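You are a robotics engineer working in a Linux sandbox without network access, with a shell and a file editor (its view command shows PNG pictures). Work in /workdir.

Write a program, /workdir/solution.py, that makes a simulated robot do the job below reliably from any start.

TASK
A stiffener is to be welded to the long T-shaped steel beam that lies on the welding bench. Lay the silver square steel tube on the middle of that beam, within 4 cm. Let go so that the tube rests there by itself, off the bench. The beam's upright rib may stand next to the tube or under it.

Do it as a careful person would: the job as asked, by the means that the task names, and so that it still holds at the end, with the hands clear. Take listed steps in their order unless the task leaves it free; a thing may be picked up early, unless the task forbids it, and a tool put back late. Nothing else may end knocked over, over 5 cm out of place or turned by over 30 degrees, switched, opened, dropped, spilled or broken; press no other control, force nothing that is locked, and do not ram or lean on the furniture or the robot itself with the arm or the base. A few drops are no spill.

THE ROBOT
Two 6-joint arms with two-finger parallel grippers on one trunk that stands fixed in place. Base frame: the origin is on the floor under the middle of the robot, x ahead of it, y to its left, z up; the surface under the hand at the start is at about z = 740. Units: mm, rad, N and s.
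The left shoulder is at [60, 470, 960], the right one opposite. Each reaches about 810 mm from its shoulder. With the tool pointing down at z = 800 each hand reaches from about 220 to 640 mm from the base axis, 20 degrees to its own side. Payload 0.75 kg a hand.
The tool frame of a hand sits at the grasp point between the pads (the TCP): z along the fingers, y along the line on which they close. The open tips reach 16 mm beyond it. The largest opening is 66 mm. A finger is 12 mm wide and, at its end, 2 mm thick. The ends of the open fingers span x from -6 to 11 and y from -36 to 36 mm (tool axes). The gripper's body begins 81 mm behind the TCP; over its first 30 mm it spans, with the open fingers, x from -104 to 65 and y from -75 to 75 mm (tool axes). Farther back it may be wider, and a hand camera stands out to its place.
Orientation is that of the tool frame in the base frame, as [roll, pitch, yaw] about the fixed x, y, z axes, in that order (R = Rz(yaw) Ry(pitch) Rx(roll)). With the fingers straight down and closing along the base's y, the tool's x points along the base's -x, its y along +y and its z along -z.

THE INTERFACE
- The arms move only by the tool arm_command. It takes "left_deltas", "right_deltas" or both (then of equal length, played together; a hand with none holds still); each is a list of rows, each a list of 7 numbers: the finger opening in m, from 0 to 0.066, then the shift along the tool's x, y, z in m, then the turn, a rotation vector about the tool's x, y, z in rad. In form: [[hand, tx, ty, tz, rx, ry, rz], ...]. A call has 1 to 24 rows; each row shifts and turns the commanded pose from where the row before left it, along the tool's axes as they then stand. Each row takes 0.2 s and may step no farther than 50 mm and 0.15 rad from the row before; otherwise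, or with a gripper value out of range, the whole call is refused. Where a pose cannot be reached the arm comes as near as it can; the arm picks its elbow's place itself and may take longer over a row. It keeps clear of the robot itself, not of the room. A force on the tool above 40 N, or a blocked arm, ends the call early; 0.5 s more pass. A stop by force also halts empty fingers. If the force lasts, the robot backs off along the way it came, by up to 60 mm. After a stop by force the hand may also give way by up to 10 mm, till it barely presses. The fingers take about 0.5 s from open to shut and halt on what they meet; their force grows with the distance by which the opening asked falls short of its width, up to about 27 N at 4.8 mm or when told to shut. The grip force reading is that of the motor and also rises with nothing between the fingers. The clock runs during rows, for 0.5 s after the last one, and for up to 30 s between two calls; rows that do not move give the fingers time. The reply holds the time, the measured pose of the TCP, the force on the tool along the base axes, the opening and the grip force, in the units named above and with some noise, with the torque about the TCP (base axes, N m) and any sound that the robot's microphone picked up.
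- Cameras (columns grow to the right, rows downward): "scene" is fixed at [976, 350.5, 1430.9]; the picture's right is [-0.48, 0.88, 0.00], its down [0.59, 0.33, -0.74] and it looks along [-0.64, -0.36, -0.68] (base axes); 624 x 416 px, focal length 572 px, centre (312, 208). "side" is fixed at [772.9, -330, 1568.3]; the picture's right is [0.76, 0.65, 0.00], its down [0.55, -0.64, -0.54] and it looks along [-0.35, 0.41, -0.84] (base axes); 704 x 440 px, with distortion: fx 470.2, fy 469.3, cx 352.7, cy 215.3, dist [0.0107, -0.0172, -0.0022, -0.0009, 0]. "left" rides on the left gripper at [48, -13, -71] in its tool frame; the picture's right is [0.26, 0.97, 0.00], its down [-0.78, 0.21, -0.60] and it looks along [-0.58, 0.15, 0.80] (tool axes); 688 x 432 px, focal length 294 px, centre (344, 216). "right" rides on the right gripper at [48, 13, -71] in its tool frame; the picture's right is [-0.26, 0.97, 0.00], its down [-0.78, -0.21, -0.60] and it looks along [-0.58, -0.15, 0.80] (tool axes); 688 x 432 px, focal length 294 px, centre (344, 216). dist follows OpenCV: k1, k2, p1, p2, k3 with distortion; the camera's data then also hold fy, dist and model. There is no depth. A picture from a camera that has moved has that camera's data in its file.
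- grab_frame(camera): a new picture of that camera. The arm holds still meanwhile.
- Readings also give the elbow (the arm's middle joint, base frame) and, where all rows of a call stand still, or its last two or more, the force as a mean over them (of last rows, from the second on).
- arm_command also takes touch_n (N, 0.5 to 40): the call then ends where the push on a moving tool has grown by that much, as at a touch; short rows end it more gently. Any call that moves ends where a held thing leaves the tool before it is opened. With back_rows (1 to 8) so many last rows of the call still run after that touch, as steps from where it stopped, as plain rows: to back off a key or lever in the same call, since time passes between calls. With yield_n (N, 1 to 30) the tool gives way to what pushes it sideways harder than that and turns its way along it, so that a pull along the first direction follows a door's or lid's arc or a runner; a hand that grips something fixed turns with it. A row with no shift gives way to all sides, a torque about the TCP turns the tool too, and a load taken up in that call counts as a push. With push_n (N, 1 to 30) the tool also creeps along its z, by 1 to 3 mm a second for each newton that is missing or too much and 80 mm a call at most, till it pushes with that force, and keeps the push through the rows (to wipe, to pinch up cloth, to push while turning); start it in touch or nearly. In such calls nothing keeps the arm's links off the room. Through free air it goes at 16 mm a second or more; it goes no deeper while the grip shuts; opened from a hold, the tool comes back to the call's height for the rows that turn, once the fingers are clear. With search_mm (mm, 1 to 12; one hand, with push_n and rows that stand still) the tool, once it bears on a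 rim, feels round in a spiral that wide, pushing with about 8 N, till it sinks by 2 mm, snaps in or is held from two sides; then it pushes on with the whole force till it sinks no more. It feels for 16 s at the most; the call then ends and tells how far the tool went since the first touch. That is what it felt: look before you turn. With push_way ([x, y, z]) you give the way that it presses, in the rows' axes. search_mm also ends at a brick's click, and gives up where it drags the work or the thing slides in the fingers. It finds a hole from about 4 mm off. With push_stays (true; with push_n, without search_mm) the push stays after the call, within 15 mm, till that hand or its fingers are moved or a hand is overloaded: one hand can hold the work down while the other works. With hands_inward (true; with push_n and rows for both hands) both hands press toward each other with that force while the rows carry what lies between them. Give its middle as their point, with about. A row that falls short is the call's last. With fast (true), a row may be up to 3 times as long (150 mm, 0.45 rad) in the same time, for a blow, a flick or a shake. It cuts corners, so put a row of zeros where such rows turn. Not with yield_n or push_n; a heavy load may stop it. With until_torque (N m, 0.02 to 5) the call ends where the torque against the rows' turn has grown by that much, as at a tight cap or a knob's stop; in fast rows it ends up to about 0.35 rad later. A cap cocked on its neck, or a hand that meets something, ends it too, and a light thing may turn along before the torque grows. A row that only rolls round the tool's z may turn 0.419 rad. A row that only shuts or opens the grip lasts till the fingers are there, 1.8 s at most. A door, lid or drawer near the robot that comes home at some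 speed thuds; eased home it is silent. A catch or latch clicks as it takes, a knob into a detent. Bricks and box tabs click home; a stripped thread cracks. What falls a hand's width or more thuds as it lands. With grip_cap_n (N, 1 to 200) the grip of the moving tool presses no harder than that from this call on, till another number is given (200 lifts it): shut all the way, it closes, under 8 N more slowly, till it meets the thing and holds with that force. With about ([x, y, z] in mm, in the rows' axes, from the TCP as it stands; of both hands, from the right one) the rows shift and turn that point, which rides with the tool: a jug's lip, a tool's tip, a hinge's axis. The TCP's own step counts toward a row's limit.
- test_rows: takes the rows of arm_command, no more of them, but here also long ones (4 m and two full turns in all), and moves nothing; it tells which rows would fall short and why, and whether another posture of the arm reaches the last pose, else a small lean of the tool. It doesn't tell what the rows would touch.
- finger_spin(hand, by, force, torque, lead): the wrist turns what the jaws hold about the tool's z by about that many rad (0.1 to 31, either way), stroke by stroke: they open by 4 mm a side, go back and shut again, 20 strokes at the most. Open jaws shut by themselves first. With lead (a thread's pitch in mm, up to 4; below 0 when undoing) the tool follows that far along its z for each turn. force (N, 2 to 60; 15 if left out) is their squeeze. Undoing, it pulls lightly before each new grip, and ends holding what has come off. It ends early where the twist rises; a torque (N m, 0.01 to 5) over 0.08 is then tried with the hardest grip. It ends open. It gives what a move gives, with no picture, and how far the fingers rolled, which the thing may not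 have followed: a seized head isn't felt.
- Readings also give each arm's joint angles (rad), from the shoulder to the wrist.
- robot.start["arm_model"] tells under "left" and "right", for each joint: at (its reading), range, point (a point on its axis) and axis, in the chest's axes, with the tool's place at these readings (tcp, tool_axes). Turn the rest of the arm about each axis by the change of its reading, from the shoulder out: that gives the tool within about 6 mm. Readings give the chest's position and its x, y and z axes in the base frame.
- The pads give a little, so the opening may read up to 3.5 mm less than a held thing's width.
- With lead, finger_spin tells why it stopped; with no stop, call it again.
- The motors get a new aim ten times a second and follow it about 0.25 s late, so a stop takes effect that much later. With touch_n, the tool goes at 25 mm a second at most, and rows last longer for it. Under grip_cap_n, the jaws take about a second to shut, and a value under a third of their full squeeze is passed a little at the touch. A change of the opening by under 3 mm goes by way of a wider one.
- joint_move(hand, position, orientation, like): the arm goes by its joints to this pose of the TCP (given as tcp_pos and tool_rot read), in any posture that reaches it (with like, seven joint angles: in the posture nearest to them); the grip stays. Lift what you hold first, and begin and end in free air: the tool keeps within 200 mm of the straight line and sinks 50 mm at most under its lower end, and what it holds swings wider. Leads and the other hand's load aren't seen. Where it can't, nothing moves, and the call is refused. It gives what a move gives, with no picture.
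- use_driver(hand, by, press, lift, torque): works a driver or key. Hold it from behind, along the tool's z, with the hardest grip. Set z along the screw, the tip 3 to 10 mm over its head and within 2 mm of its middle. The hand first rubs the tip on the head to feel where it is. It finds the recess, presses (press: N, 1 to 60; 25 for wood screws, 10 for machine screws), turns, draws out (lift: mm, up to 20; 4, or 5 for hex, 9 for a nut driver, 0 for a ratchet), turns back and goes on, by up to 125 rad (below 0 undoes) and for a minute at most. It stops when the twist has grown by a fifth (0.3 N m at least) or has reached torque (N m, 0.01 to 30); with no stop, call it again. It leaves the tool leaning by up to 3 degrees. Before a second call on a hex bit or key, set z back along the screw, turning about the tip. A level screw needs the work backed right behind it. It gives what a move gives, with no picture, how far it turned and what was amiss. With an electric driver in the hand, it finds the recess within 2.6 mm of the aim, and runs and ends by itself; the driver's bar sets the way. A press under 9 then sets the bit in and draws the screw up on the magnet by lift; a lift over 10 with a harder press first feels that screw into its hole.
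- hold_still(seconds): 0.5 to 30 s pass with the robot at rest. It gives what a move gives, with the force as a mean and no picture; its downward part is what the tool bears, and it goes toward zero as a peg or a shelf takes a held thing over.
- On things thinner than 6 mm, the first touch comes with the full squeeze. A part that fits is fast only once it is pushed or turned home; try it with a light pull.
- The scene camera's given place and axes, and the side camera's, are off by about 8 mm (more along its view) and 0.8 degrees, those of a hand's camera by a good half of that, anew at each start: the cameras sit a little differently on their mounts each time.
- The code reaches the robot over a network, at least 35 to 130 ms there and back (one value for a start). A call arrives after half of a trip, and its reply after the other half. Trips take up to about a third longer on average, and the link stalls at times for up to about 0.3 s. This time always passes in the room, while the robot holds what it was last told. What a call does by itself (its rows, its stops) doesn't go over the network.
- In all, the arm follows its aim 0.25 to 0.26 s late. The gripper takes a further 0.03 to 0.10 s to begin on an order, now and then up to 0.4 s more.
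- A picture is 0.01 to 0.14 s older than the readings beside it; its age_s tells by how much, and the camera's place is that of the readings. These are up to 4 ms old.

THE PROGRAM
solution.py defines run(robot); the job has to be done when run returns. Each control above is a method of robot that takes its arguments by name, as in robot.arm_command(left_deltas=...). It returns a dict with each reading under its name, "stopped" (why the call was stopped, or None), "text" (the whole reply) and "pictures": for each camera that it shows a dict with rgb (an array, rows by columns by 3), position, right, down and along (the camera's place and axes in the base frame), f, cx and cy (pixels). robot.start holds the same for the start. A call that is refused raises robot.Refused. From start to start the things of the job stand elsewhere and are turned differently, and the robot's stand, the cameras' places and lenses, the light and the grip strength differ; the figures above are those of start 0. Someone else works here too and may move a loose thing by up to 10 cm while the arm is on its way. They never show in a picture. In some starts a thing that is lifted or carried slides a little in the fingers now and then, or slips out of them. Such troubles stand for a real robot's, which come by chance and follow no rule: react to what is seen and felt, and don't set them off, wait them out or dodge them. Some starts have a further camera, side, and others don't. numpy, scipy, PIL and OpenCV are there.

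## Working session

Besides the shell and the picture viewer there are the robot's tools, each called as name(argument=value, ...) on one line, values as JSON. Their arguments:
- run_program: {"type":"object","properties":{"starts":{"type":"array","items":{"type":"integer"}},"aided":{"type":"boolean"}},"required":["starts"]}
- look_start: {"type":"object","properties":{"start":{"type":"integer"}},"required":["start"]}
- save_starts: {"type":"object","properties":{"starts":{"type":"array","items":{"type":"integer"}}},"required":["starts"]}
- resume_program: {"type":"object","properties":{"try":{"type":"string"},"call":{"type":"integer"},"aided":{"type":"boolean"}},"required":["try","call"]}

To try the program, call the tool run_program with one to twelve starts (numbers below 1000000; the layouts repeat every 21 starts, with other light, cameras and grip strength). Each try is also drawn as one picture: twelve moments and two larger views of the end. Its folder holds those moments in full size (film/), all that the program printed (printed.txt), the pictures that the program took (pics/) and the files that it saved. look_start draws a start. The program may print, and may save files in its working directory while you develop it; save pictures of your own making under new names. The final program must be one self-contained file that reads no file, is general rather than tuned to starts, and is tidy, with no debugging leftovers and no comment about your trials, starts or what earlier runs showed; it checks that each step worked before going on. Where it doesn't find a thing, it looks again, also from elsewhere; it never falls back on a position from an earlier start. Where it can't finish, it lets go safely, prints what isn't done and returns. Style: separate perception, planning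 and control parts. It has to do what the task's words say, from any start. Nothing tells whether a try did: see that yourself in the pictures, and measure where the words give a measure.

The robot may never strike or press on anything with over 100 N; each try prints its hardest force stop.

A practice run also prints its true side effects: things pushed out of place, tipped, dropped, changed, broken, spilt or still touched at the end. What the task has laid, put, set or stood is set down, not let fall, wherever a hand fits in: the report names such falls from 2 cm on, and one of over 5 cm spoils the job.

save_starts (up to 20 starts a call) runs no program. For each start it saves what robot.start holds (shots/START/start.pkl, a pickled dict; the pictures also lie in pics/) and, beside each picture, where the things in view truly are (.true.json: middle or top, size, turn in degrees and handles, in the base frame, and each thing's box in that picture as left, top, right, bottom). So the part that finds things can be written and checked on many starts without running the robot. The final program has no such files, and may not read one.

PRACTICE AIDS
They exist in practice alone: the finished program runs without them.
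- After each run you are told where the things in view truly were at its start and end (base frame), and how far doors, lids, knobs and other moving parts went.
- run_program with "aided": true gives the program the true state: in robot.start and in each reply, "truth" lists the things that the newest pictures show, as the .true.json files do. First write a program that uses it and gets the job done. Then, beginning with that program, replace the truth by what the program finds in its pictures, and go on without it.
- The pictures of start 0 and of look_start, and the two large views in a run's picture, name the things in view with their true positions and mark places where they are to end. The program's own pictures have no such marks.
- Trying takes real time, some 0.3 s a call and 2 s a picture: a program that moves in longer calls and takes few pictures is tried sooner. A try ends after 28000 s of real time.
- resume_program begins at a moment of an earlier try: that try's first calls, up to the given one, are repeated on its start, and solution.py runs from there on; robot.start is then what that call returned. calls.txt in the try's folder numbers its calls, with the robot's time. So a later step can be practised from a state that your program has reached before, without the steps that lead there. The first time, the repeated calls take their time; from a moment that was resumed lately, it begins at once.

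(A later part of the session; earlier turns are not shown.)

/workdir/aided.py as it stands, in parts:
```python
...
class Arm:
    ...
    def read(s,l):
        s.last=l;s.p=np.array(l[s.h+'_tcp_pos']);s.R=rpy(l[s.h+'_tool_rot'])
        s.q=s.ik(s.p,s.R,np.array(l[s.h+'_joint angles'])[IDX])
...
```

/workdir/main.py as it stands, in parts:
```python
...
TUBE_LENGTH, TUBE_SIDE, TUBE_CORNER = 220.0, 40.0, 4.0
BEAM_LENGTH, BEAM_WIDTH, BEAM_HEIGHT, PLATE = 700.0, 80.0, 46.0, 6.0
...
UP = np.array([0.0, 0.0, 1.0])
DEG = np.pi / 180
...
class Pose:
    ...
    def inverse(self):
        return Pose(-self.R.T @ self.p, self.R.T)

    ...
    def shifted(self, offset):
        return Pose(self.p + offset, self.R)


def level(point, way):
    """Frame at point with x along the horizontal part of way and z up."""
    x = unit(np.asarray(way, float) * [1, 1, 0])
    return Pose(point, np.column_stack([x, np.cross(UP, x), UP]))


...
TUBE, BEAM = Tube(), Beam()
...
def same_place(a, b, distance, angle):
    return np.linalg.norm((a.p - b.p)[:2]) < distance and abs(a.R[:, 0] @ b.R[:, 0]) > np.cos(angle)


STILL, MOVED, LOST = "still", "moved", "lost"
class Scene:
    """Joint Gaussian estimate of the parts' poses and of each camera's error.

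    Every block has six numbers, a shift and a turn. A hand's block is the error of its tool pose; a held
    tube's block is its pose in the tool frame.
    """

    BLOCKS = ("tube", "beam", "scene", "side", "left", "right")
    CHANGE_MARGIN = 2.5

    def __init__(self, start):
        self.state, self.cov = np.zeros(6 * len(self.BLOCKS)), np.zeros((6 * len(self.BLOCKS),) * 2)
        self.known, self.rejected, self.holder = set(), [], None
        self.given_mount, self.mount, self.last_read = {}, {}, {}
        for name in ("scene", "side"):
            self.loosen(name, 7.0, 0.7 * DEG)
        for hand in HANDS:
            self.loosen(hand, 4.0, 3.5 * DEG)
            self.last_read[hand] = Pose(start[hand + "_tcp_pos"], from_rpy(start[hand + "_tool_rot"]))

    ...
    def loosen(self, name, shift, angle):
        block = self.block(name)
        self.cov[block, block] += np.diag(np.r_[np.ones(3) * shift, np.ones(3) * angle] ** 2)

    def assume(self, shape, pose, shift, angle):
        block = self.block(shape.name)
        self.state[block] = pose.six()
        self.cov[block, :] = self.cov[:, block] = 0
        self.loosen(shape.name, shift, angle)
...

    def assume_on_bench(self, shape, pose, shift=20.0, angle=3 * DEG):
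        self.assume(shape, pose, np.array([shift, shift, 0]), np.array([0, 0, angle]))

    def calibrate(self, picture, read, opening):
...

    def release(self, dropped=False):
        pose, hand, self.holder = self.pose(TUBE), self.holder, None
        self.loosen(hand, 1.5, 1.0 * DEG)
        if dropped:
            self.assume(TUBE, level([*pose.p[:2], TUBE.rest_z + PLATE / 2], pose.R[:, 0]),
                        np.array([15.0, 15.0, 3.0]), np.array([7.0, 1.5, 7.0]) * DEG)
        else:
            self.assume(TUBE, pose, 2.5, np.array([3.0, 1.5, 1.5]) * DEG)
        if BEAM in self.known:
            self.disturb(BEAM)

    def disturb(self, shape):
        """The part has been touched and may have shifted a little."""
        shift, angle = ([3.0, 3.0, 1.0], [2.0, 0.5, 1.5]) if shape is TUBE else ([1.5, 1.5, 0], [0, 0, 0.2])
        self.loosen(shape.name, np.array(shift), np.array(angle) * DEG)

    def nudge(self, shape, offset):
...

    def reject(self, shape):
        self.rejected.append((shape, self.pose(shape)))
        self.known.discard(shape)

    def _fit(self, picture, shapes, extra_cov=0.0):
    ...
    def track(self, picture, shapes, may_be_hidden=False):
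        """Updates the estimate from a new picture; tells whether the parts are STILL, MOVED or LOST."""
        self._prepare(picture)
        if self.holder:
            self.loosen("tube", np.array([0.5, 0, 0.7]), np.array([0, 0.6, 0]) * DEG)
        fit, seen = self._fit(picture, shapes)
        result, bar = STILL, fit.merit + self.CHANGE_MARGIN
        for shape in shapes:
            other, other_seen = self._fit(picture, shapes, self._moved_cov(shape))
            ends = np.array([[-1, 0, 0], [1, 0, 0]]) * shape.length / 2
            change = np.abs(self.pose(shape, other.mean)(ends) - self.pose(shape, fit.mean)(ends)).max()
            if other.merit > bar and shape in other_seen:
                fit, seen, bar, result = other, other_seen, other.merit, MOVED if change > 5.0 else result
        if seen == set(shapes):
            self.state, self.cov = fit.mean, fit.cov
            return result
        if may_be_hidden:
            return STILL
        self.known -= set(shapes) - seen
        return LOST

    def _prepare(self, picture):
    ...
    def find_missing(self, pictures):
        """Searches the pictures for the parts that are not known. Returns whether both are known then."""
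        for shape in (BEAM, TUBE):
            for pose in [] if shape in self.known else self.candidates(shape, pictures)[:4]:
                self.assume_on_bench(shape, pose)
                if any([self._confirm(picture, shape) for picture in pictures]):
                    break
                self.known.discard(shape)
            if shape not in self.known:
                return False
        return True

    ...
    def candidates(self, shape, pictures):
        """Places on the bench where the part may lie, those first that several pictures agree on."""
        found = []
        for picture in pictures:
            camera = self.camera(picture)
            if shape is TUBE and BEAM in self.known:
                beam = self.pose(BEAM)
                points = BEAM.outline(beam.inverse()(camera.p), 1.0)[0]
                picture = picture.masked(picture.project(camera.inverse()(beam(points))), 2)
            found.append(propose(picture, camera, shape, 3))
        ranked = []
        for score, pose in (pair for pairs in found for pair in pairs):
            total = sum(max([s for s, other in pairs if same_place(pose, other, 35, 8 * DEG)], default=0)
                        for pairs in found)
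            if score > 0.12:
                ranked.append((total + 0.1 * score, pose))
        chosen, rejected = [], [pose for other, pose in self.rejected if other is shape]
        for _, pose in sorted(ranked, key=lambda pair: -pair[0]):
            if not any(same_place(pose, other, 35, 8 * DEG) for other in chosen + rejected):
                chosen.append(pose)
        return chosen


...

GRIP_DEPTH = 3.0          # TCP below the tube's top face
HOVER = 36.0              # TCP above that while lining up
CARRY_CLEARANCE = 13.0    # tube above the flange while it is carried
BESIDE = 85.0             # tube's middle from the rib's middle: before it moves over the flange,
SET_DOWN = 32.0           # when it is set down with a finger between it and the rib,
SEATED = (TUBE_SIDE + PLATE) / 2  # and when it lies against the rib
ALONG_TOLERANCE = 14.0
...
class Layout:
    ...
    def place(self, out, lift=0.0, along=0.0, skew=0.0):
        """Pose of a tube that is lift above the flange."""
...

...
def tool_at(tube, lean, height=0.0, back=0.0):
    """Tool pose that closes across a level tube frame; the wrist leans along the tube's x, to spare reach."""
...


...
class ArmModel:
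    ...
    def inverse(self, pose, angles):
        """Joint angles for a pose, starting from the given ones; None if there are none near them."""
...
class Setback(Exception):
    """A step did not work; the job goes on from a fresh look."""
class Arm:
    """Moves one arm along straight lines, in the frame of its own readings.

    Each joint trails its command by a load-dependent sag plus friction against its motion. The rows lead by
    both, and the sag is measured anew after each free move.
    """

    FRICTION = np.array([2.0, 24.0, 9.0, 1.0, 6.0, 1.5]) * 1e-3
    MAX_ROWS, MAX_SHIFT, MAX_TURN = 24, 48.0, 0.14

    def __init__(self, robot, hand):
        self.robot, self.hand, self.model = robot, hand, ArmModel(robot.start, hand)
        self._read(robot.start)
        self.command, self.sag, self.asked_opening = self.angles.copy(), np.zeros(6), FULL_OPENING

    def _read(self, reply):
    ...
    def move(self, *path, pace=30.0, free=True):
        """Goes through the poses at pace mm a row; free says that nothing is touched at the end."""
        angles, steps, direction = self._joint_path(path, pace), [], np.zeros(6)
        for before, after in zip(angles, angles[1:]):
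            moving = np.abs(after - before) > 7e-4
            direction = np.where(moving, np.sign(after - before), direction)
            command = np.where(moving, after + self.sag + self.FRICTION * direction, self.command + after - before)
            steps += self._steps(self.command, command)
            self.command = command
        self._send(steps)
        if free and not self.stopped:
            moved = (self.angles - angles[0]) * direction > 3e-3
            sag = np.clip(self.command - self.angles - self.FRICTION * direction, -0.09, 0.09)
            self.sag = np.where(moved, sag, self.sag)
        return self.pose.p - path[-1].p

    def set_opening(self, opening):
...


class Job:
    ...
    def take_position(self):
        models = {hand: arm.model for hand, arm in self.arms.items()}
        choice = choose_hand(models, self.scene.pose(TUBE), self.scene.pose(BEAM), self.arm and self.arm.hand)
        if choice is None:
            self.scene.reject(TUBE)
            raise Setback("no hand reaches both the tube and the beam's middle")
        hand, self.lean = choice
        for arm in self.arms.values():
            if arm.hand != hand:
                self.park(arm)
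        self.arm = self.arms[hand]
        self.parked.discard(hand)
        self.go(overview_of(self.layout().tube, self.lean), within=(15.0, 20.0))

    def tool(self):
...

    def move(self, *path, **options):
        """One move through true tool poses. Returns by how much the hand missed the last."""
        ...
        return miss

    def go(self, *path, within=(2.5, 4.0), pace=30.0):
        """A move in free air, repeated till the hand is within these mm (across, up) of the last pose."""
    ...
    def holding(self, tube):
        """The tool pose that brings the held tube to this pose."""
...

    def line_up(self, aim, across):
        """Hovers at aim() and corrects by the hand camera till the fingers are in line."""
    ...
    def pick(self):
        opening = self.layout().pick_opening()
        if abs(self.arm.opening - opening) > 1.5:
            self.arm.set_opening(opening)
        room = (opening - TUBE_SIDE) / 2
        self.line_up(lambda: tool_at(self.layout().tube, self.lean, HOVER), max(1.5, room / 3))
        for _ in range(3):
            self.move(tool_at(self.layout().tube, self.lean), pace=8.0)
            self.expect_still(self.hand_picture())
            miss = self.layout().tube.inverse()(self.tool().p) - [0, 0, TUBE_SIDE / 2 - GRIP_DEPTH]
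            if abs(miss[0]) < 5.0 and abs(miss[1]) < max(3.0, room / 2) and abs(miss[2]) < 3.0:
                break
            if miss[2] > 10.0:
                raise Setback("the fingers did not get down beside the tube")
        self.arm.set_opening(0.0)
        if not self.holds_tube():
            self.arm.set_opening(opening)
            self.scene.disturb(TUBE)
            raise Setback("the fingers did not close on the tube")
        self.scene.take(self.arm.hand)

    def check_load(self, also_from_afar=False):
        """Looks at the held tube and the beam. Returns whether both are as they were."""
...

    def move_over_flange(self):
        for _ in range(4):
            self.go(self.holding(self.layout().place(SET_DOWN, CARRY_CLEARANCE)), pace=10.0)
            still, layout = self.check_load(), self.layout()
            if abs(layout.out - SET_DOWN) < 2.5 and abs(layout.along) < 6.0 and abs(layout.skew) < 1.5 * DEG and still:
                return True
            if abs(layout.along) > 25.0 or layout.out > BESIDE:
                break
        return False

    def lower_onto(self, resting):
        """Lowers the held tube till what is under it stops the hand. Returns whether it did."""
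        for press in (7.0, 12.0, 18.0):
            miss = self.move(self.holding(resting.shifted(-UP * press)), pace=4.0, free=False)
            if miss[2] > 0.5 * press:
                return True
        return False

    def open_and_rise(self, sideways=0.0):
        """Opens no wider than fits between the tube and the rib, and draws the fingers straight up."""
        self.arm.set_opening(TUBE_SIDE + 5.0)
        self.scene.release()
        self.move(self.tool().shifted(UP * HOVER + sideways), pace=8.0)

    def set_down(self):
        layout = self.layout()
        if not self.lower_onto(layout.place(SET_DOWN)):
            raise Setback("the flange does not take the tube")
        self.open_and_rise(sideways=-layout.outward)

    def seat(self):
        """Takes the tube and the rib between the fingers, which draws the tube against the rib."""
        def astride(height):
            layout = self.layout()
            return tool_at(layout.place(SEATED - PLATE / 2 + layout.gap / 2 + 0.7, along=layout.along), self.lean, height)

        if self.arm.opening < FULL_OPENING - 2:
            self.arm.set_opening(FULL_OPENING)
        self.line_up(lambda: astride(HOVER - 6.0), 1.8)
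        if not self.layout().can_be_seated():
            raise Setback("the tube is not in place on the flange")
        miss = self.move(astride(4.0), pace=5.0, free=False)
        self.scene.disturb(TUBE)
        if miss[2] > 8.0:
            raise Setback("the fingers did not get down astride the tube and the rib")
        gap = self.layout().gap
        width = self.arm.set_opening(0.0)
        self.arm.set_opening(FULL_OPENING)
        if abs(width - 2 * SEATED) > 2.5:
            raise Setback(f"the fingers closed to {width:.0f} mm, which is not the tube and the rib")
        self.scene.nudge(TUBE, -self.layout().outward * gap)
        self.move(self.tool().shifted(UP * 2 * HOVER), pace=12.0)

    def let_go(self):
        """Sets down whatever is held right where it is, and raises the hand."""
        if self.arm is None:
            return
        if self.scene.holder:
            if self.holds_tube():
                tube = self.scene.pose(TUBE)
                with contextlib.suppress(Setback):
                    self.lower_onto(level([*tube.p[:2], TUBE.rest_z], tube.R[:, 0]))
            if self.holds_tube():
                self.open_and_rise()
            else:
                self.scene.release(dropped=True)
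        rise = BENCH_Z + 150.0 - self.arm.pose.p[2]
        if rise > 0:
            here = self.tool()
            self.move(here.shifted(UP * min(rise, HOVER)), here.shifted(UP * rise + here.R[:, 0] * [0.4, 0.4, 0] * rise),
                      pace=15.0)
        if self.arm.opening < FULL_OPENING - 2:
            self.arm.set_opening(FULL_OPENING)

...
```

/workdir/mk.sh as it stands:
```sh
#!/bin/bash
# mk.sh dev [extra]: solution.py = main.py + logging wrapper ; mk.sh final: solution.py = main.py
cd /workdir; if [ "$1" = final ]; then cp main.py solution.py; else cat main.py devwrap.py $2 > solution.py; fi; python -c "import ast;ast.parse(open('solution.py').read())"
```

```bash
cd /workdir && cp main.py main_v1.py && python - <<'E'
s=open('main.py').read()
def rep(a,b,n=1):
    global s
    assert s.count(a)==n,(s.count(a),a)
    s=s.replace(a,b)

# ---- scene
rep('''    CHANGE_MARGIN = 2.5
''','''    CHANGE_MARGIN = 2.5  # by how much "moved" has to explain a picture better than "still"
    LARGE_CHANGE = 15.0
''')
rep("self.known, self.rejected, self.holder","self.known, self.doubted, self.holder")
rep('''    def assume_on_bench(self, shape, pose, shift=20.0, angle=3 * DEG):
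        self.assume(shape, pose, np.array([shift, shift, 0]), np.array([0, 0, angle]))
''','''    def assume_lying(self, shape, pose, shift=20.0, angle=3 * DEG):
        """The part lies about here: flat on the bench or, near the beam, perhaps on the flange or its edge."""
        unsure = shape is TUBE and self._overlaps_beam(pose)
        lying = level([*pose.p[:2], shape.rest_z + unsure * PLATE / 2], pose.R[:, 0])
        self.assume(shape, lying, np.array([shift, shift, unsure * PLATE / 2]),
                    np.array([unsure * 5 * DEG, unsure * 1 * DEG, angle]))

    def _overlaps_beam(self, tube):
        if BEAM not in self.known:
            return False
        middle_line = (self.pose(BEAM).inverse() @ tube)(np.outer(np.linspace(-0.5, 0.5, 9), [TUBE_LENGTH, 0, 0]))
        return bool((np.abs(middle_line[:, :2]) < np.array([BEAM_LENGTH, BEAM_WIDTH + TUBE_SIDE]) / 2).all(axis=1).any())
''')
rep('''    def release(self, dropped=False):
        pose, hand, self.holder = self.pose(TUBE), self.holder, None
        self.loosen(hand, 1.5, 1.0 * DEG)
        if dropped:
            self.assume(TUBE, level([*pose.p[:2], TUBE.rest_z + PLATE / 2], pose.R[:, 0]),
                        np.array([15.0, 15.0, 3.0]), np.array([7.0, 1.5, 7.0]) * DEG)
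        else:
            self.assume(TUBE, pose, 2.5, np.array([3.0, 1.5, 1.5]) * DEG)
        if BEAM in self.known:
            self.disturb(BEAM)

    def disturb(self, shape):
        """The part has been touched and may have shifted a little."""
        shift, angle = ([3.0, 3.0, 1.0], [2.0, 0.5, 1.5]) if shape is TUBE else ([1.5, 1.5, 0], [0, 0, 0.2])
        self.loosen(shape.name, np.array(shift), np.array(angle) * DEG)
''','''    def release(self, on_flange=False):
        pose, hand, self.holder = self.pose(TUBE), self.holder, None
        self.loosen(hand, 1.5, 1.0 * DEG)
        if on_flange:
            self.assume(TUBE, level([*pose.p[:2], TUBE.rest_z + PLATE], pose.R[:, 0]),
                        np.array([3.0, 3.0, 0.3]), np.array([0.5, 0.2, 1.5]) * DEG)
        else:
            self.assume_lying(TUBE, pose, 15.0, 5 * DEG)
        self.disturb(BEAM)

    def disturb(self, shape):
        """The part has been touched and may have shifted a little."""
        shift, angle = (3.0, 1.5 * DEG) if shape is TUBE else (2.0, 0.2 * DEG)
        self.loosen(shape.name, np.array([shift, shift, 0]), np.array([0, 0, angle]))
''')
rep('''    def reject(self, shape):
        self.rejected.append((shape, self.pose(shape)))
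        self.known.discard(shape)
''','''    def doubt(self, shape):
        """Forgets the part; the next search tries this place last."""
        self.doubted.append((shape, self.pose(shape)))
        self.known.discard(shape)
''')
rep("MOVED if change > 5.0 else result","MOVED if change > self.LARGE_CHANGE else result")
rep('''        self.known -= set(shapes) - seen
        return LOST
''','''        for shape in set(shapes) - seen:
            self.doubt(shape)
        return LOST
''')
rep("self.assume_on_bench(shape, pose)","self.assume_lying(shape, pose)")
rep('''            if score > 0.12:
                ranked.append((total + 0.1 * score, pose))
        chosen, rejected = [], [pose for other, pose in self.rejected if other is shape]
        for _, pose in sorted(ranked, key=lambda pair: -pair[0]):
            if not any(same_place(pose, other, 35, 8 * DEG) for other in chosen + rejected):
''','''            doubts = sum(part is shape and same_place(pose, other, 20, 8 * DEG) for part, other in self.doubted)
            if score > 0.12:
                ranked.append(((total + 0.1 * score) * 0.4 ** doubts, pose))
        chosen = []
        for _, pose in sorted(ranked, key=lambda pair: -pair[0]):
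            if not any(same_place(pose, other, 35, 8 * DEG) for other in chosen):
''')
rep("self.scene.reject(TUBE)","self.scene.doubt(TUBE)")

# ---- planning
rep('''GRIP_DEPTH = 3.0          # TCP below the tube's top face''','''GRIP_DEPTH = 1.0          # TCP below the tube's top face''')
rep('''SET_DOWN = 32.0           # when it is set down with a finger between it and the rib,
''','''TOUCH_DOWN = 41.0         # when it comes down on the flange with the finger well clear of the rib,
SET_DOWN = 33.0           # when it is let go with a finger between it and the rib,
''')

# ---- arm
rep("FRICTION = np.array([2.0, 24.0, 9.0, 1.0, 6.0, 1.5]) * 1e-3","FRICTION = np.array([2.0, 21.0, 8.0, 1.0, 5.0, 1.5]) * 1e-3")
rep('''            moved = (self.angles - angles[0]) * direction > 3e-3
            sag = np.clip(self.command - self.angles - self.FRICTION * direction, -0.09, 0.09)
            self.sag = np.where(moved, sag, self.sag)
''','''            sag = np.clip(self.command - self.angles - self.FRICTION * direction, -0.09, 0.09)
            self.sag = np.where(direction != 0, sag, self.sag)
''')

# ---- job
rep('''        self.line_up(lambda: tool_at(self.layout().tube, self.lean, HOVER), max(1.5, room / 3))
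        for _ in range(3):
            self.move(tool_at(self.layout().tube, self.lean), pace=8.0)
''','''        self.line_up(lambda: tool_at(self.layout().tube, self.lean, HOVER), max(1.5, room / 3))
        self.move(tool_at(self.layout().tube, self.lean, 10.0), pace=8.0)
        for _ in range(3):
            self.move(tool_at(self.layout().tube, self.lean), pace=4.0)
''')
a=s.index("    def move_over_flange(self):");b=s.index("    def seat(self):")
s=s[:a]+'''    def move_over_flange(self):
        for _ in range(4):
            self.go(self.holding(self.layout().place(TOUCH_DOWN, CARRY_CLEARANCE)), within=(4.0, 5.0), pace=10.0)
            still, layout = self.check_load(), self.layout()
            if still and abs(layout.out - TOUCH_DOWN) < 4.0 and abs(layout.along) < 7.0 and abs(layout.skew) < 2 * DEG:
                return True
            if abs(layout.along) > 25.0 or layout.out > BESIDE:
                break
        return False

    def lower_onto(self, resting):
        """Lowers the held tube till what is under it stops the hand. Returns how far above resting that is."""
        for press in (7.0, 12.0, 18.0):
            miss = self.move(self.holding(resting.shifted(-UP * press)), pace=4.0, free=False)
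            if miss[2] > 0.5 * press:
                break
        return miss[2] - press

    def open_and_rise(self, on_flange=False):
        """Opens no wider than fits between the tube and the rib, and draws the fingers straight up."""
        self.arm.set_opening(TUBE_SIDE + 5.0)
        self.scene.release(on_flange)
        self.move(self.tool().shifted(UP * HOVER), pace=8.0)

    def set_down(self):
        """Touches down on the flange's edge, slides in till the flange bears the tube's middle, and lets go."""
        if abs(self.lower_onto(self.layout().place(TOUCH_DOWN))) > 6.0:
            raise Setback("the tube does not come to rest at the height of the flange")
        for further in (0.0, 2.0, 4.0):
            self.move(self.holding(self.layout().place(SET_DOWN - further)), pace=3.0, free=False)
            self.scene.disturb(BEAM)
            still, layout = self.check_load(), self.layout()
            if not still:
                break
            if layout.out < SET_DOWN + 2.5:
                self.lower_onto(layout.place(layout.out, along=layout.along))
                self.open_and_rise(on_flange=True)
                return
        raise Setback("the tube's middle does not get over the flange")

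'''+s[b:]
rep('''        miss = self.move(astride(4.0), pace=5.0, free=False)
''','''        self.move(astride(20.0), pace=5.0)
        miss = self.move(astride(3.0), pace=4.0, free=False)
''')
rep("self.line_up(lambda: astride(HOVER - 6.0), 1.8)","self.line_up(lambda: astride(HOVER - 4.0), 2.5)")
rep("self.scene.release(dropped=True)","self.scene.release()")
rep("return tool_at(layout.place(SEATED - PLATE / 2 + layout.gap / 2 + 0.7, along=layout.along), self.lean, height)",
    "return tool_at(layout.place(SEATED + (layout.gap - PLATE) / 2, along=layout.along), self.lean, height)")
open('main.py','w').write(s)
E
./mk.sh dev
```

```text
(no output)
```

run_program(starts=[16,17,18,19], aided=true)

```text
start 16: the program ran to its end; ended at 127 s after 74 calls; force stops 1, the hardest at 40 N; side effects: none; picture: runs/008_start16/film.png
truly, at the start (base frame, mm): box tube middle [290.0, 50.0, 760.0], turned -70.0 degrees; tee beam middle [410.0, -50.0, 763.0], turned -90.0 degrees; wire brush middle [500.0, -279.0, 754.0], turned 94.0 degrees; gas nozzle middle [558.0, 231.0, 756.0], turned 50.0 degrees; bright steel plate middle [550.0, -10.0, 743.0], turned -90.0 degrees; dark steel plate middle [601.0, -10.0, 743.0], turned -90.0 degrees; torch trigger middle [526.0, 400.0, 756.0], turned to -0.0 degrees (shut 0.0, open 11.0); welding torch middle [524.0, 394.0, 756.0], turned 50.0 degrees; chipping hammer middle [682.0, 205.0, 753.0], turned 88.0 degrees
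truly, at the end (base frame, mm): box tube middle [394.0, -37.0, 766.0], turned -90.0 degrees; tee beam middle [417.0, -45.0, 763.0], turned -90.0 degrees; wire brush middle [500.0, -279.0, 754.0], turned 94.0 degrees; bright steel plate middle [550.0, -10.0, 743.0], turned -90.0 degrees; dark steel plate middle [601.0, -10.0, 743.0], turned -90.0 degrees; thick steel plate middle [650.0, -310.0, 745.0], turned -93.0 degrees; welding torch middle [524.0, 394.0, 756.0], turned 50.0 degrees; torch trigger middle [526.0, 400.0, 756.0], turned to -0.0 degrees (shut 0.0, open 11.0); gas nozzle middle [558.0, 231.0, 756.0], turned 50.0 degrees
truly, parts that move: torch trigger turns from 0 (shut) to 11 (open) degrees: -0 at the start, -0 to -0 on the way, -0 at the end
Setback: the tube is not in place on the flange
Setback: the tube is poorly held
Done: the tube rests on the flange, 23 mm beside the rib's middle and 5 mm along from the beam's middle.

start 17: the program ran to its end; ended at 72 s after 36 calls; force stops 0; side effects: none; picture: runs/008_start17/film.png
truly, at the start (base frame, mm): box tube middle [340.0, 100.0, 760.0], turned -70.0 degrees; tee beam middle [460.0, 0.0, 763.0], turned -90.0 degrees; wire brush middle [550.0, -229.0, 754.0], turned 94.0 degrees; gas nozzle middle [608.0, 281.0, 756.0], turned 50.0 degrees; bright steel plate middle [600.0, 40.0, 743.0], turned -90.0 degrees; welding torch middle [574.0, 444.0, 756.0], turned 50.0 degrees; torch trigger middle [576.0, 450.0, 756.0], turned to -0.0 degrees (shut 0.0, open 11.0); dark steel plate middle [651.0, 40.0, 743.0], turned -90.0 degrees; chipping hammer middle [732.0, 255.0, 753.0], turned 88.0 degrees
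truly, at the end (base frame, mm): box tube middle [438.0, 9.0, 766.0], turned -90.0 degrees; tee beam middle [461.0, -1.0, 763.0], turned -90.0 degrees; bright steel plate middle [600.0, 40.0, 743.0], turned -90.0 degrees; gas nozzle middle [608.0, 281.0, 756.0], turned 50.0 degrees; dark steel plate middle [651.0, 40.0, 743.0], turned -90.0 degrees; chipping hammer middle [732.0, 255.0, 753.0], turned 88.0 degrees; torch trigger middle [576.0, 450.0, 756.0], turned to -0.0 degrees (shut 0.0, open 11.0); welding torch middle [574.0, 444.0, 756.0], turned 50.0 degrees; wire brush middle [550.0, -229.0, 754.0], turned 94.0 degrees
truly, parts that move: torch trigger turns from 0 (shut) to 11 (open) degrees: -0 at the start, -0 to -0 on the way, -0 at the end
Done: the tube rests on the flange, 24 mm beside the rib's middle and 11 mm along from the beam's middle.

start 18: the program ran to its end; ended at 70 s after 35 calls; force stops 0; side effects: none; picture: runs/008_start18/film.png
truly, at the start (base frame, mm): box tube middle [290.0, 50.0, 760.0], turned -70.0 degrees; tee beam middle [410.0, -50.0, 763.0], turned -90.0 degrees; wire brush middle [500.0, -279.0, 754.0], turned 94.0 degrees; gas nozzle middle [558.0, 231.0, 756.0], turned 50.0 degrees; bright steel plate middle [550.0, -10.0, 743.0], turned -90.0 degrees; dark steel plate middle [601.0, -10.0, 743.0], turned -90.0 degrees; torch trigger middle [526.0, 400.0, 756.0], turned to -0.0 degrees (shut 0.0, open 11.0); welding torch middle [524.0, 394.0, 756.0], turned 50.0 degrees
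truly, at the end (base frame, mm): box tube middle [388.0, -47.0, 766.0], turned -90.0 degrees; tee beam middle [411.0, -49.0, 763.0], turned -90.0 degrees; wire brush middle [500.0, -279.0, 754.0], turned 94.0 degrees; bright steel plate middle [550.0, -10.0, 743.0], turned -90.0 degrees; dark steel plate middle [601.0, -10.0, 743.0], turned -90.0 degrees; thick steel plate middle [650.0, -310.0, 745.0], turned -93.0 degrees; welding torch middle [524.0, 394.0, 756.0], turned 50.0 degrees; torch trigger middle [526.0, 400.0, 756.0], turned to -0.0 degrees (shut 0.0, open 11.0); gas nozzle middle [558.0, 231.0, 756.0], turned 50.0 degrees
truly, parts that move: torch trigger turns from 0 (shut) to 11 (open) degrees: -0 at the start, -0 to -0 on the way, -0 at the end
Done: the tube rests on the flange, 23 mm beside the rib's middle and 1 mm along from the beam's middle.

start 19: the program ran to its end; ended at 385 s after 262 calls; force stops 0; side effects: none; picture: runs/008_start19/film.png
truly, at the start (base frame, mm): box tube middle [290.0, 50.0, 760.0], turned -70.0 degrees; tee beam middle [410.0, -50.0, 763.0], turned -90.0 degrees; gas nozzle middle [558.0, 231.0, 756.0], turned 50.0 degrees; wire brush middle [500.0, -279.0, 754.0], turned 94.0 degrees; torch trigger middle [526.0, 400.0, 756.0], turned to -0.0 degrees (shut 0.0, open 11.0); welding torch middle [524.0, 394.0, 756.0], turned 50.0 degrees; bright steel plate middle [550.0, -10.0, 743.0], turned -90.0 degrees; chipping hammer middle [682.0, 205.0, 753.0], turned 88.0 degrees; dark steel plate middle [601.0, -10.0, 743.0], turned -90.0 degrees
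truly, at the end (base frame, mm): box tube middle [390.0, -36.0, 766.0], turned -89.0 degrees; tee beam middle [427.0, -40.0, 763.0], turned -90.0 degrees; wire brush middle [500.0, -279.0, 754.0], turned 94.0 degrees; bright steel plate middle [550.0, -10.0, 743.0], turned -90.0 degrees; dark steel plate middle [601.0, -10.0, 743.0], turned -90.0 degrees; thick steel plate middle [650.0, -310.0, 745.0], turned -93.0 degrees; welding torch middle [524.0, 394.0, 756.0], turned 50.0 degrees; torch trigger middle [526.0, 400.0, 756.0], turned to -0.0 degrees (shut 0.0, open 11.0); gas nozzle middle [558.0, 231.0, 756.0], turned 50.0 degrees
truly, parts that move: torch trigger turns from 0 (shut) to 11 (open) degrees: -0 at the start, -0 to -0 on the way, -0 at the end
Setback: the tube is not in place on the flange
Setback: the tube is not in place on the flange
Setback: the tube is not in place on the flange
Setback: the tube is not in place on the flange
Setback: the tube is not in place on the flange
Setback: the tube is not in place on the flange
Setback: the tube is not in place on the flange
Setback: the tube is not in place on the flange
Setback: the tube's middle does not get over the flange
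Not done: the tube is not known to rest on the beam's middle; the tube's middle does not get over the flange
```

```bash
cd /workdir && cut -c1-190 runs/008_start16/out.txt | sed -n 1,75p
```

```text
   find ['scene', 'right', 'left', 'side'] True 40.5[b0.65/337] 76.0[b0.76/482] 66.6[b0.73/464] 43.0[b0.66/348] 6.6[t0.63/57] 8.0[t0.75/57] 5.4[t0.74/72] 5.8[t0.59/59] along 99.6 out 120.2 s
   hand ('right', 10)
   14.2 l park<take_position<survey    [ 300.  330. 1080.] miss [-2.4  2.2  1.1] F [10. -6.  4.] w 65.9 T [290, 50, 760] -70 0 B [410, -50] -90
   18.9 r take_position<survey         [342.5 -80.4 965.9] miss [-0.5 -0.5 -4.5] F [-11. -12.  -2.] w 66.2 T [290, 50, 760] -70 0 B [410, -50] -90
   track right still 54.1[t0.69/108 b0.82/228] 55.5[t0.69/108 b0.83/228] 55.4[t0.69/108 b0.83/228] along 99.5 out 120.6 skew 20.2 z 760.0
   23.0 r line_up<pick                 [293.5  49.4 810.3] miss [ 2.1 -1.8 -1.5] F [-10. -22.   2.] w 66.2 T [290, 50, 760] -70 0 B [410, -50] -90
   track right still 49.2[t0.77/119 b0.79/176] 50.0[t0.77/119 b0.79/178] 50.2[t0.77/119 b0.79/177] along 99.5 out 120.7 skew 20.1 z 760.0
   26.2 r pick                         [293.8  49.1 784.9] miss [ 0.1  0.8 -0.5] F [2. 4. 5.] w 66.2 T [290, 50, 760] -70 0 B [410, -50] -90
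   27.4 r pick                         [293.8  49.1 774.9] miss [-1.7  0.2 -0.3] F [ 0. -0.  4.] w 66.2 T [290, 50, 760] -70 0 B [410, -50] -90
   track right still 45.0[t0.72/141 b0.80/142] 45.2[t0.72/142 b0.80/142] 45.2[t0.72/143 b0.80/142] along 99.5 out 120.7 skew 20.1 z 760.0
   30.2 opening 0 -> 39.8
   31.4 r carry                        [293.5  48.2 793.6] miss [ -3.   -3.2 -13. ] F [  0.  -1. -15.] w 39.8 T [288, 45, 767] -70 1 B [410, -50] -90
   32.4 r carry                        [293.5  48.2 793.6] miss [0.5 0.2 2.9] F [  8.  17. -13.] w 39.8 T [292, 49, 783] -70 0 B [410, -50] -90
   track right still 48.1[t0.74/125 b0.80/169] 48.9[t0.76/124 b0.80/169] 48.0[t0.74/125 b0.79/171] along 99.7 out 118.8 skew 19.6 z 782.8 grip [ 1.7 -0.3 18.1] 10.2
   36.1 r carry                        [329.6 -52.2 793.2] miss [-0.8 -1.2  1.5] F [ 11.  18. -13.] w 39.8 T [328, -53, 780] -90 0 B [410, -50] -90
   track right still 48.5[t0.76/124 b0.82/158] 48.8[t0.80/123 b0.82/158] 45.0[t0.76/124 b0.80/157] along -1.9 out 83.9 skew -1.1 z 781.1 grip [ 2.7 -0.3 18.1] 10.4
   track scene still 46.1[b0.69/337] 46.0[b0.69/337] along -1.8 out 83.9 skew -1.1 z 781.1 grip [ 2.7 -0.3 18.1] 10.4
   track side still 48.0[b0.70/341] 48.4[b0.71/341] along -1.9 out 84.0 skew -1.1 z 781.1 grip [ 2.7 -0.3 18.1] 10.4
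   41.7 r move_over_flange<carry       [373.5 -52.9 792.7] miss [ 0.1 -0.4  3.3] F [-13. -15.  -1.] w 39.8 T [373, -52, 781] -89 1 B [410, -50] -90
   track right still 60.7[t0.75/124 b0.83/229] 62.4[t0.79/125 b0.83/229] 61.5[t0.75/124 b0.83/228] along -0.3 out 38.1 skew 0.2 z 783.3 grip [ 4.  -0.3 18.1] 10.7
   45.3 r lower_onto<set_down          [371.7 -53.9 771.8] miss [3.8 1.9 9.2] F [-6. -8. 12.] w 39.8 T [375, -51, 766] -90 0 B [410, -50] -90
   46.3 r set_down                     [379.7 -53.9 778.8] miss [-2.9  3.3  2.6] F [-19. -19.   4.] w 39.8 T [376, -50, 766] -90 1 B [410, -50] -90
   track right still 59.4[t0.64/123 b0.84/242] 63.0[t0.69/132 b0.84/242] 59.6[t0.64/124 b0.84/241] along 4.9 out 35.3 skew 0.0 z 765.5 grip [ 6.7 -0.  21.1] 10.5
   48.8 r lower_onto<set_down          [378.  -51.5 775. ] miss [-0.9  2.1  6.3] F [-19. -22.   9.] w 39.8 T [376, -49, 766] -90 1 B [410, -50] -90
   49.8 opening 45 -> 43.8
   51.4 r open_and_rise<set_down       [379.8 -46.9 817.6] miss [2.8 3.  5.3] F [-0. -1. -9.] w 44.8 T [380, -46, 766] -90 0 B [415, -47] -90
   52.4 opening 66 -> 66.3
   53.3 r line_up<seat                 [386.6 -42.6 811.9] miss [-1.3  0.8  2.8] F [-12. -17.   0.] w 66.3 T [380, -46, 766] -90 0 B [415, -47] -90
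   track right still 67.3[t0.69/116 b0.80/307] 68.1[t0.70/116 b0.79/307] 69.3[t0.70/115 b0.80/308] along 5.7 out 36.2 skew 0.5 z 766.0
   56.2 r line_up<seat                 [391.1 -43.3 811.9] miss [-1.2 -0.8 -1.1] F [-13. -15.   2.] w 66.3 T [380, -46, 766] -90 0 B [415, -47] -90
   track right still 71.0[t0.71/117 b0.81/309] 71.0[t0.72/119 b0.80/310] 71.2[t0.71/117 b0.80/310] along 5.0 out 36.2 skew 0.5 z 766.0
PRINT Setback: the tube is not in place on the flange
   60.1 r let_go                       [390.2 -75.3 890. ] miss [ 0.4  0.3 -0.7] F [14. 16. -3.] w 66.3 T [380, -46, 766] -90 0 B [415, -47] -90
   hand ('right', 10)
   61.8 r take_position<survey         [ 383.6 -183.2  970.3] miss [0.3 2.  3.2] F [14. 12.  1.] w 66.3 T [380, -46, 766] -90 0 B [415, -47] -90
   track right still 62.7[t0.86/105 b0.83/240] 64.0[t0.86/104 b0.82/240] 63.1[t0.86/104 b0.83/239] along 3.4 out 36.0 skew 0.5 z 766.0
   64.7 opening 51 -> 50.9
   66.8 r line_up<pick                 [382.1 -47.2 815.3] miss [ 2.2 -3.6 -2.9] F [-11. -13.   3.] w 50.9 T [380, -46, 766] -90 0 B [415, -47] -90
   67.6 r line_up<pick                 [382.1 -47.2 815.3] miss [1.2 1.3 0.1] F [ 8.  9. -5.] w 50.9 T [380, -46, 766] -90 0 B [415, -47] -90
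   track right still 69.8[t0.75/118 b0.78/302] 69.1[t0.76/118 b0.78/302] 70.2[t0.75/118 b0.79/302] along 2.7 out 36.0 skew 0.5 z 766.0
   70.7 r pick                         [381.8 -44.5 791. ] miss [-1.  -0.3 -0.8] F [2. 3. 5.] w 50.9 T [380, -46, 766] -90 0 B [415, -47] -90
   72.0 r pick                         [381.8 -44.5 781. ] miss [-1.9  1.6  5.8] F [-4. -3. 14.] w 49.5 T [380, -46, 766] -90 0 B [415, -47] -90
   track right still 66.1[t0.72/135 b0.83/250] 66.7[t0.72/136 b0.83/250] 66.9[t0.74/134 b0.83/251] along 2.5 out 35.9 skew 0.5 z 766.1
   74.7 r pick                         [381.7 -44.5 781.3] miss [-1.1  2.   5.4] F [-2. -1. 21.] w 48.6 T [380, -46, 766] -90 0 B [415, -47] -90
   track right still 66.3[t0.73/135 b0.83/249] 66.7[t0.73/135 b0.83/248] 66.9[t0.74/135 b0.83/249] along 2.2 out 35.9 skew 0.5 z 766.1
   STOP stopped in row 2 (right hand): the force on the tool passed its limit at 40 N (the readings are from after the stop); the commanded pose is now the measured one
   77.4 r pick                         [381.8 -44.5 781.5] miss [-1.8  2.6  4.8] F [1. 4. 4.] w 49.5 T [380, -46, 766] -90 0 B [415, -47] -90
   track right still 68.2[t0.74/139 b0.84/251] 68.4[t0.74/139 b0.83/253] 68.7[t0.75/138 b0.84/252] along 2.0 out 35.9 skew 0.5 z 766.1
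   80.4 opening 0 -> 39.9
   81.4 r carry                        [381.  -43.1 799.6] miss [ -0.5  -1.2 -12.8] F [  9.  12. -10.] w 39.9 T [380, -48, 766] -90 0 B [415, -47] -90
   82.4 r carry                        [381.  -43.1 799.6] miss [-0.3 -3.5 -7.3] F [  0.   2. -15.] w 39.9 T [380, -50, 772] -90 1 B [415, -47] -90
   83.5 r carry                        [381.  -43.1 799.6] miss [ 2.  -0.9  1. ] F [  4.   5. -14.] w 39.9 T [382, -48, 780] -90 1 B [415, -47] -90
   track right still 65.7[t0.81/124 b0.84/234] 66.3[t0.83/125 b0.83/234] 65.6[t0.81/124 b0.84/233] along -0.7 out 33.1 skew -0.3 z 781.3 grip [-2.1 -0.1 23.7] 10.0
   86.6 r carry                        [332.3 -44.3 798.6] miss [ 1.7 -2.1 -0.3] F [ 12.  18. -12.] w 39.9 T [333, -50, 777] -91 0 B [415, -47] -90
   track right still 59.1[t0.80/124 b0.75/243] 59.7[t0.79/125 b0.76/243] 60.3[t0.80/124 b0.76/245] along -3.1 out 84.0 skew -0.8 z 779.0 grip [-2.1 -0.  23.9] 10.0
   track scene still 44.5[b0.69/337] 48.1[b0.71/338] along -3.9 out 86.7 skew -1.0 z 779.0 grip [-2.1 -0.  23.9] 10.0
   track side still 48.0[b0.70/342] 48.0[b0.70/342] along -3.9 out 86.8 skew -1.0 z 779.0 grip [-2.1 -0.  23.9] 10.0
   92.3 r move_over_flange<carry       [380.2 -43.6 798.2] miss [-1.2  0.2  2.6] F [-13. -16.  -3.] w 39.8 T [378, -47, 776] -90 1 B [415, -47] -90
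   track right still 51.1[t0.56/123 b0.84/232] 60.8[t0.77/123 b0.83/232] 51.7[t0.56/124 b0.83/232] along -3.0 out 37.7 skew 0.4 z 778.5 grip [-4.4 -0.2 28.1] 9.5
   95.4 r lower_onto<set_down          [377.3 -41.2 781.5] miss [4.6 4.7 9.9] F [-13. -17.   6.] w 39.8 T [381, -40, 766] -90 0 B [415, -47] -90
   96.7 r set_down                     [385.3 -41.2 788.5] miss [-0.3  3.1  3.1] F [-14. -17.  -0.] w 39.8 T [384, -42, 766] -90 1 B [415, -47] -90
   track right still 59.9[t0.73/92 b0.85/241] 64.0[t0.73/127 b0.85/241] 59.5[t0.73/92 b0.85/242] along 14.6 out 31.8 skew -1.0 z 764.5 grip [ 8.7 -0.3 32.4] 10.6
PRINT Setback: the tube is poorly held
   99.2 r lower_onto<let_go            [385.9 -39.8 780. ] miss [ 1.5  3.8 10.9] F [ 3.  6. 15.] w 39.8 T [387, -40, 766] -90 0 B [415, -47] -90
  100.5 opening 45 -> 43.8
  102.1 r open_and_rise<let_go         [386.4 -35.  824. ] miss [2.6 1.  6.3] F [-1. -2. -9.] w 44.8 T [387, -38, 766] -90 0 B [418, -45] -90
  104.0 r let_go                       [389.1 -57.4 890. ] miss [-0.7  0.7  0.5] F [13. 16. -3.] w 44.8 T [387, -38, 766] -90 0 B [418, -45] -90
  105.0 opening 66 -> 65.5
   hand ('right', 10)
  106.6 r take_position<survey         [ 386.3 -166.9  966.6] miss [1.5 1.  3. ] F [13. 12. -0.] w 65.5 T [387, -38, 766] -90 0 B [418, -45] -90
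   track right still 61.2[t0.83/100 b0.83/238] 61.6[t0.83/100 b0.83/238] 59.8[t0.77/115 b0.83/229] along 7.6 out 31.5 skew -0.3 z 765.1
  110.2 r line_up<seat                 [395.6 -38.7 811.9] miss [-0.7 -4.  -2.6] F [-11. -14.   3.] w 65.5 T [387, -38, 766] -90 0 B [418, -45] -90
  111.1 r line_up<seat                 [395.6 -38.7 811.9] miss [ 1.1  0.5 -0.9] F [-11. -15.   4.] w 65.5 T [387, -38, 766] -90 0 B [418, -45] -90
   track right still 67.5[t0.78/118 b0.82/261] 69.3[t0.75/117 b0.77/312] 65.7[t0.78/118 b0.82/261] along 6.0 out 31.5 skew -0.4 z 765.9
  114.0 r seat                         [396.4 -37.2 801.3] miss [-1.5  0.1 -1. ] F [-2. -1.  5.] w 65.5 T [387, -38, 766] -90 0 B [418, -45] -90
```

```bash
cd /workdir && cut -c1-190 runs/008_start19/out.txt | sed -n 1,62p
```

```text
   find ['scene', 'right', 'left', 'side'] True 64.7[b0.69/481] 101.4[b0.81/574] 72.3[b0.81/416] 50.8[b0.68/380] 6.8[t0.53/83] 6.9[t0.67/55] 0.0[t0.00/0] 10.0[t0.72/84] along 99.9 out 120.8 
   hand ('right', 10)
   13.7 l park<take_position<survey    [ 300.  330. 1080.] miss [-2.1  1.3  1.9] F [10. -6.  4.] w 66.0 T [290, 50, 760] -70 0 B [410, -50] -90
   18.1 r take_position<survey         [337.2 -84.3 969.1] miss [ 0.8  0.5 -3.8] F [-10. -12.  -2.] w 66.1 T [290, 50, 760] -70 0 B [410, -50] -90
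   track right still 61.6[t0.72/105 b0.84/248] 61.3[t0.73/105 b0.83/249] 61.1[t0.73/105 b0.84/248] along 99.9 out 120.9 skew 19.9 z 760.0
   21.9 r line_up<pick                 [290.6  48.9 813.9] miss [ 1.  -2.3 -0.3] F [ -9. -18.   3.] w 66.1 T [290, 50, 760] -70 0 B [410, -50] -90
   track right still 49.2[t0.76/122 b0.79/177] 48.9[t0.75/122 b0.78/177] 49.4[t0.76/122 b0.78/180] along 99.9 out 120.9 skew 19.9 z 760.0
   25.0 r pick                         [289.6  49.3 789.7] miss [-0.9 -1.1 -3.8] F [-4. -9.  4.] w 66.1 T [290, 50, 760] -70 0 B [410, -50] -90
   26.0 r pick                         [289.6  49.3 779.7] miss [-0.4  0.9  0.9] F [-3. -5.  5.] w 66.1 T [290, 50, 760] -70 0 B [410, -50] -90
   track right still 28.1[t0.72/144 b0.66/59] 29.3[t0.73/144 b0.68/72] 34.3[t0.71/143 b0.72/97] along 86.9 out 121.2 skew 19.7 z 760.0
   28.5 opening 0 -> 39.8
   29.6 r carry                        [288.6  49.7 800. ] miss [-0.  -1.  -8.5] F [  6.  14. -12.] w 39.8 T [289, 47, 771] -70 0 B [410, -50] -90
   30.6 r carry                        [288.6  49.7 800. ] miss [-1.2 -3.2 -4.2] F [  9.  16. -14.] w 39.6 T [288, 45, 775] -70 1 B [410, -50] -90
   track right still 49.8[t0.77/127 b0.80/164] 49.4[t0.78/126 b0.80/164] 49.9[t0.77/127 b0.80/164] along 82.9 out 123.4 skew 19.9 z 775.2 grip [ 0.1 -0.2 19.8] 9.9
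   34.5 r carry                        [325.5 -37.3 799.9] miss [0.2 3.  4.8] F [ 11.  17. -13.] w 39.6 T [325, -35, 785] -90 1 B [410, -50] -90
   35.2 r carry                        [325.5 -37.3 799.9] miss [0.5 0.5 5. ] F [-10. -13.  -2.] w 39.6 T [326, -38, 785] -90 1 B [410, -50] -90
   36.0 r carry                        [325.5 -37.3 799.9] miss [ 0.8 -0.1 -1.3] F [3. 2. 1.] w 39.6 T [326, -39, 778] -90 0 B [410, -50] -90
   track right still 56.4[t0.77/125 b0.78/217] 56.8[t0.79/124 b0.78/217] 54.5[t0.77/125 b0.76/216] along 3.6 out 86.9 skew -0.1 z 779.7 grip [ 0.7 -0.2 19.8] 10.1
   track scene still 68.5[b0.74/481] 73.8[b0.74/481] along 13.9 out 86.0 skew 0.3 z 779.7 grip [ 0.7 -0.2 19.8] 10.1
   track side still 33.0[b0.63/299] 33.8[b0.62/300] along 14.4 out 85.9 skew 0.3 z 779.7 grip [ 0.7 -0.2 19.8] 10.1
   42.1 r move_over_flange<carry       [370.1 -52.4 797.8] miss [-0.5 -0.6 -0.8] F [-14. -14.  -2.] w 39.6 T [369, -55, 777] -90 0 B [410, -50] -90
   track right still 65.5[t0.75/125 b0.84/247] 64.9[t0.75/123 b0.84/247] 66.1[t0.75/125 b0.84/246] along -1.8 out 42.0 skew -0.5 z 778.5 grip [ 1.  -0.2 19.6] 10.2
   45.3 r lower_onto<set_down          [369.7 -52.  777.8] miss [1.8 2.  8.2] F [ 0.  0. 10.] w 39.8 T [371, -51, 766] -90 0 B [410, -50] -90
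   46.5 r set_down                     [377.7 -52.  784.8] miss [-1.   2.   2.1] F [-13. -14.  -1.] w 39.8 T [377, -52, 767] -89 0 B [410, -50] -90
   track right still 62.7[t0.68/124 b0.85/246] 64.9[t0.72/125 b0.85/246] 62.1[t0.68/123 b0.85/245] along 1.4 out 34.4 skew 0.2 z 768.2 grip [ 1.9 -0.2 19.9] 11.0
   49.2 r lower_onto<set_down          [376.4 -51.1 777.8] miss [1.4 1.9 8.2] F [ 2.  2. 15.] w 39.7 T [378, -51, 766] -90 0 B [410, -50] -90
   51.0 opening 45 -> 45.0
   52.5 r open_and_rise<set_down       [376.2 -49.6 822.5] miss [1.8 2.8 6.4] F [-1. -1. -8.] w 45.0 T [376, -50, 766] -90 0 B [412, -49] -90
   53.5 opening 66 -> 66.0
   54.3 r line_up<seat                 [386.1 -47.3 816. ] miss [-0.3 -2.1  1.2] F [-11. -14.   1.] w 66.0 T [376, -50, 766] -90 0 B [412, -49] -90
   track right still 72.8[t0.73/120 b0.80/318] 72.9[t0.73/119 b0.80/317] 73.0[t0.73/120 b0.80/317] along 1.8 out 37.1 skew -0.1 z 766.0
PRINT Setback: the tube is not in place on the flange
   58.4 r let_go                       [385.8 -78.1 890. ] miss [-0.4  0.7 -0.3] F [12. 14. -3.] w 66.0 T [376, -50, 766] -90 0 B [412, -49] -90
   hand ('right', 10)
   60.0 r take_position<survey         [ 375.2 -188.1  974. ] miss [-0.2  0.6  2.5] F [11. 10.  1.] w 66.0 T [376, -50, 766] -90 0 B [412, -49] -90
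   track right still 66.3[t0.85/103 b0.84/252] 67.1[t0.85/103 b0.84/252] 66.8[t0.85/104 b0.84/251] along 0.4 out 37.2 skew -0.3 z 766.0
   62.7 opening 52 -> 51.8
   64.7 r line_up<pick                 [375.2 -50.9 819.3] miss [ 0.2  0.7 -2.9] F [ -9. -13.   3.] w 51.8 T [376, -50, 766] -90 0 B [412, -49] -90
   track right still 76.6[t0.78/124 b0.81/311] 76.6[t0.78/125 b0.81/312] 75.9[t0.79/124 b0.81/312] along -0.2 out 37.1 skew -0.3 z 766.1
   67.5 r pick                         [375.2 -49.  794.7] miss [ 0.  -1.1 -1.4] F [2. 1. 5.] w 51.8 T [376, -50, 766] -90 0 B [412, -49] -90
   68.7 r pick                         [375.2 -49.  784.7] miss [-0.3 -0.3  3.2] F [-5. -5.  9.] w 51.4 T [376, -50, 766] -90 0 B [412, -49] -90
   track right still 68.5[t0.71/138 b0.84/258] 68.8[t0.71/140 b0.85/257] 68.7[t0.72/138 b0.84/257] along -0.6 out 37.1 skew -0.3 z 766.1
   71.4 opening 0 -> 40.0
   72.4 r carry                        [374.3 -49.8 801. ] miss [ -1.9  -3.4 -12.5] F [  1.   0. -14.] w 40.0 T [372, -54, 768] -90 1 B [412, -49] -90
   73.4 r carry                        [374.3 -49.8 801. ] miss [0.  0.6 1. ] F [  3.   4. -14.] w 40.0 T [374, -50, 781] -90 0 B [412, -49] -90
   track right still 65.5[t0.79/125 b0.84/238] 65.9[t0.79/124 b0.84/238] 65.7[t0.78/125 b0.84/240] along -1.4 out 38.6 skew -0.3 z 782.0 grip [ 0.5 -0.1 20.4] 9.5
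   76.1 r carry                        [327.5 -48.6 799.3] miss [ 0.5 -0.9 -0.2] F [ 11.  16. -12.] w 40.0 T [328, -50, 778] -90 0 B [412, -49] -90
   track right still 57.7[t0.79/126 b0.80/210] 58.1[t0.81/125 b0.79/212] 57.8[t0.79/126 b0.80/210] along -0.6 out 85.1 skew -0.4 z 778.5 grip [ 1.5 -0.1 20.5] 9.7
   track scene still 72.3[b0.73/479] 72.7[b0.73/479] along -0.5 out 85.1 skew -0.4 z 778.5 grip [ 1.5 -0.1 20.5] 9.7
   track side still 34.5[b0.63/302] 34.0[b0.62/303] along -0.4 out 85.1 skew -0.4 z 778.5 grip [ 1.5 -0.1 20.5] 9.7
   81.8 r move_over_flange<carry       [371.5 -49.3 799.3] miss [-0.9  1.5  3.4] F [-13. -15.  -2.] w 40.0 T [371, -48, 782] -90 0 B [412, -49] -90
   track right still 65.3[t0.78/126 b0.84/237] 65.8[t0.78/125 b0.84/237] 65.3[t0.78/126 b0.84/237] along 0.8 out 42.0 skew -0.3 z 782.8 grip [ 1.3 -0.1 20.3] 9.7
   85.0 r lower_onto<set_down          [371.4 -49.  778.9] miss [1.4 2.5 8. ] F [ 1.  2. 11.] w 40.0 T [373, -47, 766] -90 0 B [412, -49] -90
   86.2 r set_down                     [379.4 -49.  785.9] miss [0.1 1.4 1. ] F [-13. -14.   1.] w 40.0 T [379, -48, 766] -89 0 B [412, -49] -90
   track right still 62.4[t0.67/124 b0.84/245] 64.5[t0.69/129 b0.85/245] 62.8[t0.67/124 b0.85/245] along 1.2 out 33.5 skew 0.5 z 767.1 grip [ 2.  -0.1 20.5] 10.1
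   88.8 r lower_onto<set_down          [379.  -48.3 778.9] miss [1.2 1.2 7.8] F [-2. -2. 13.] w 40.1 T [380, -47, 766] -90 0 B [412, -49] -90
   90.6 opening 45 -> 44.6
   92.2 r open_and_rise<set_down       [379.  -47.1 823.3] miss [1.9 1.6 6. ] F [-1. -0. -8.] w 44.6 T [379, -47, 766] -90 0 B [414, -48] -90
   93.2 opening 66 -> 65.8
   93.9 r line_up<seat                 [388.  -45.  816.4] miss [ 0.6 -0.6  0.8] F [-12. -12.   3.] w 65.8 T [379, -47, 766] -90 0 B [414, -48] -90
   track right still 73.4[t0.71/120 b0.81/318] 74.1[t0.71/119 b0.81/317] 73.2[t0.72/119 b0.81/318] along 3.0 out 36.6 skew 0.5 z 766.0
PRINT Setback: the tube is not in place on the flange
```

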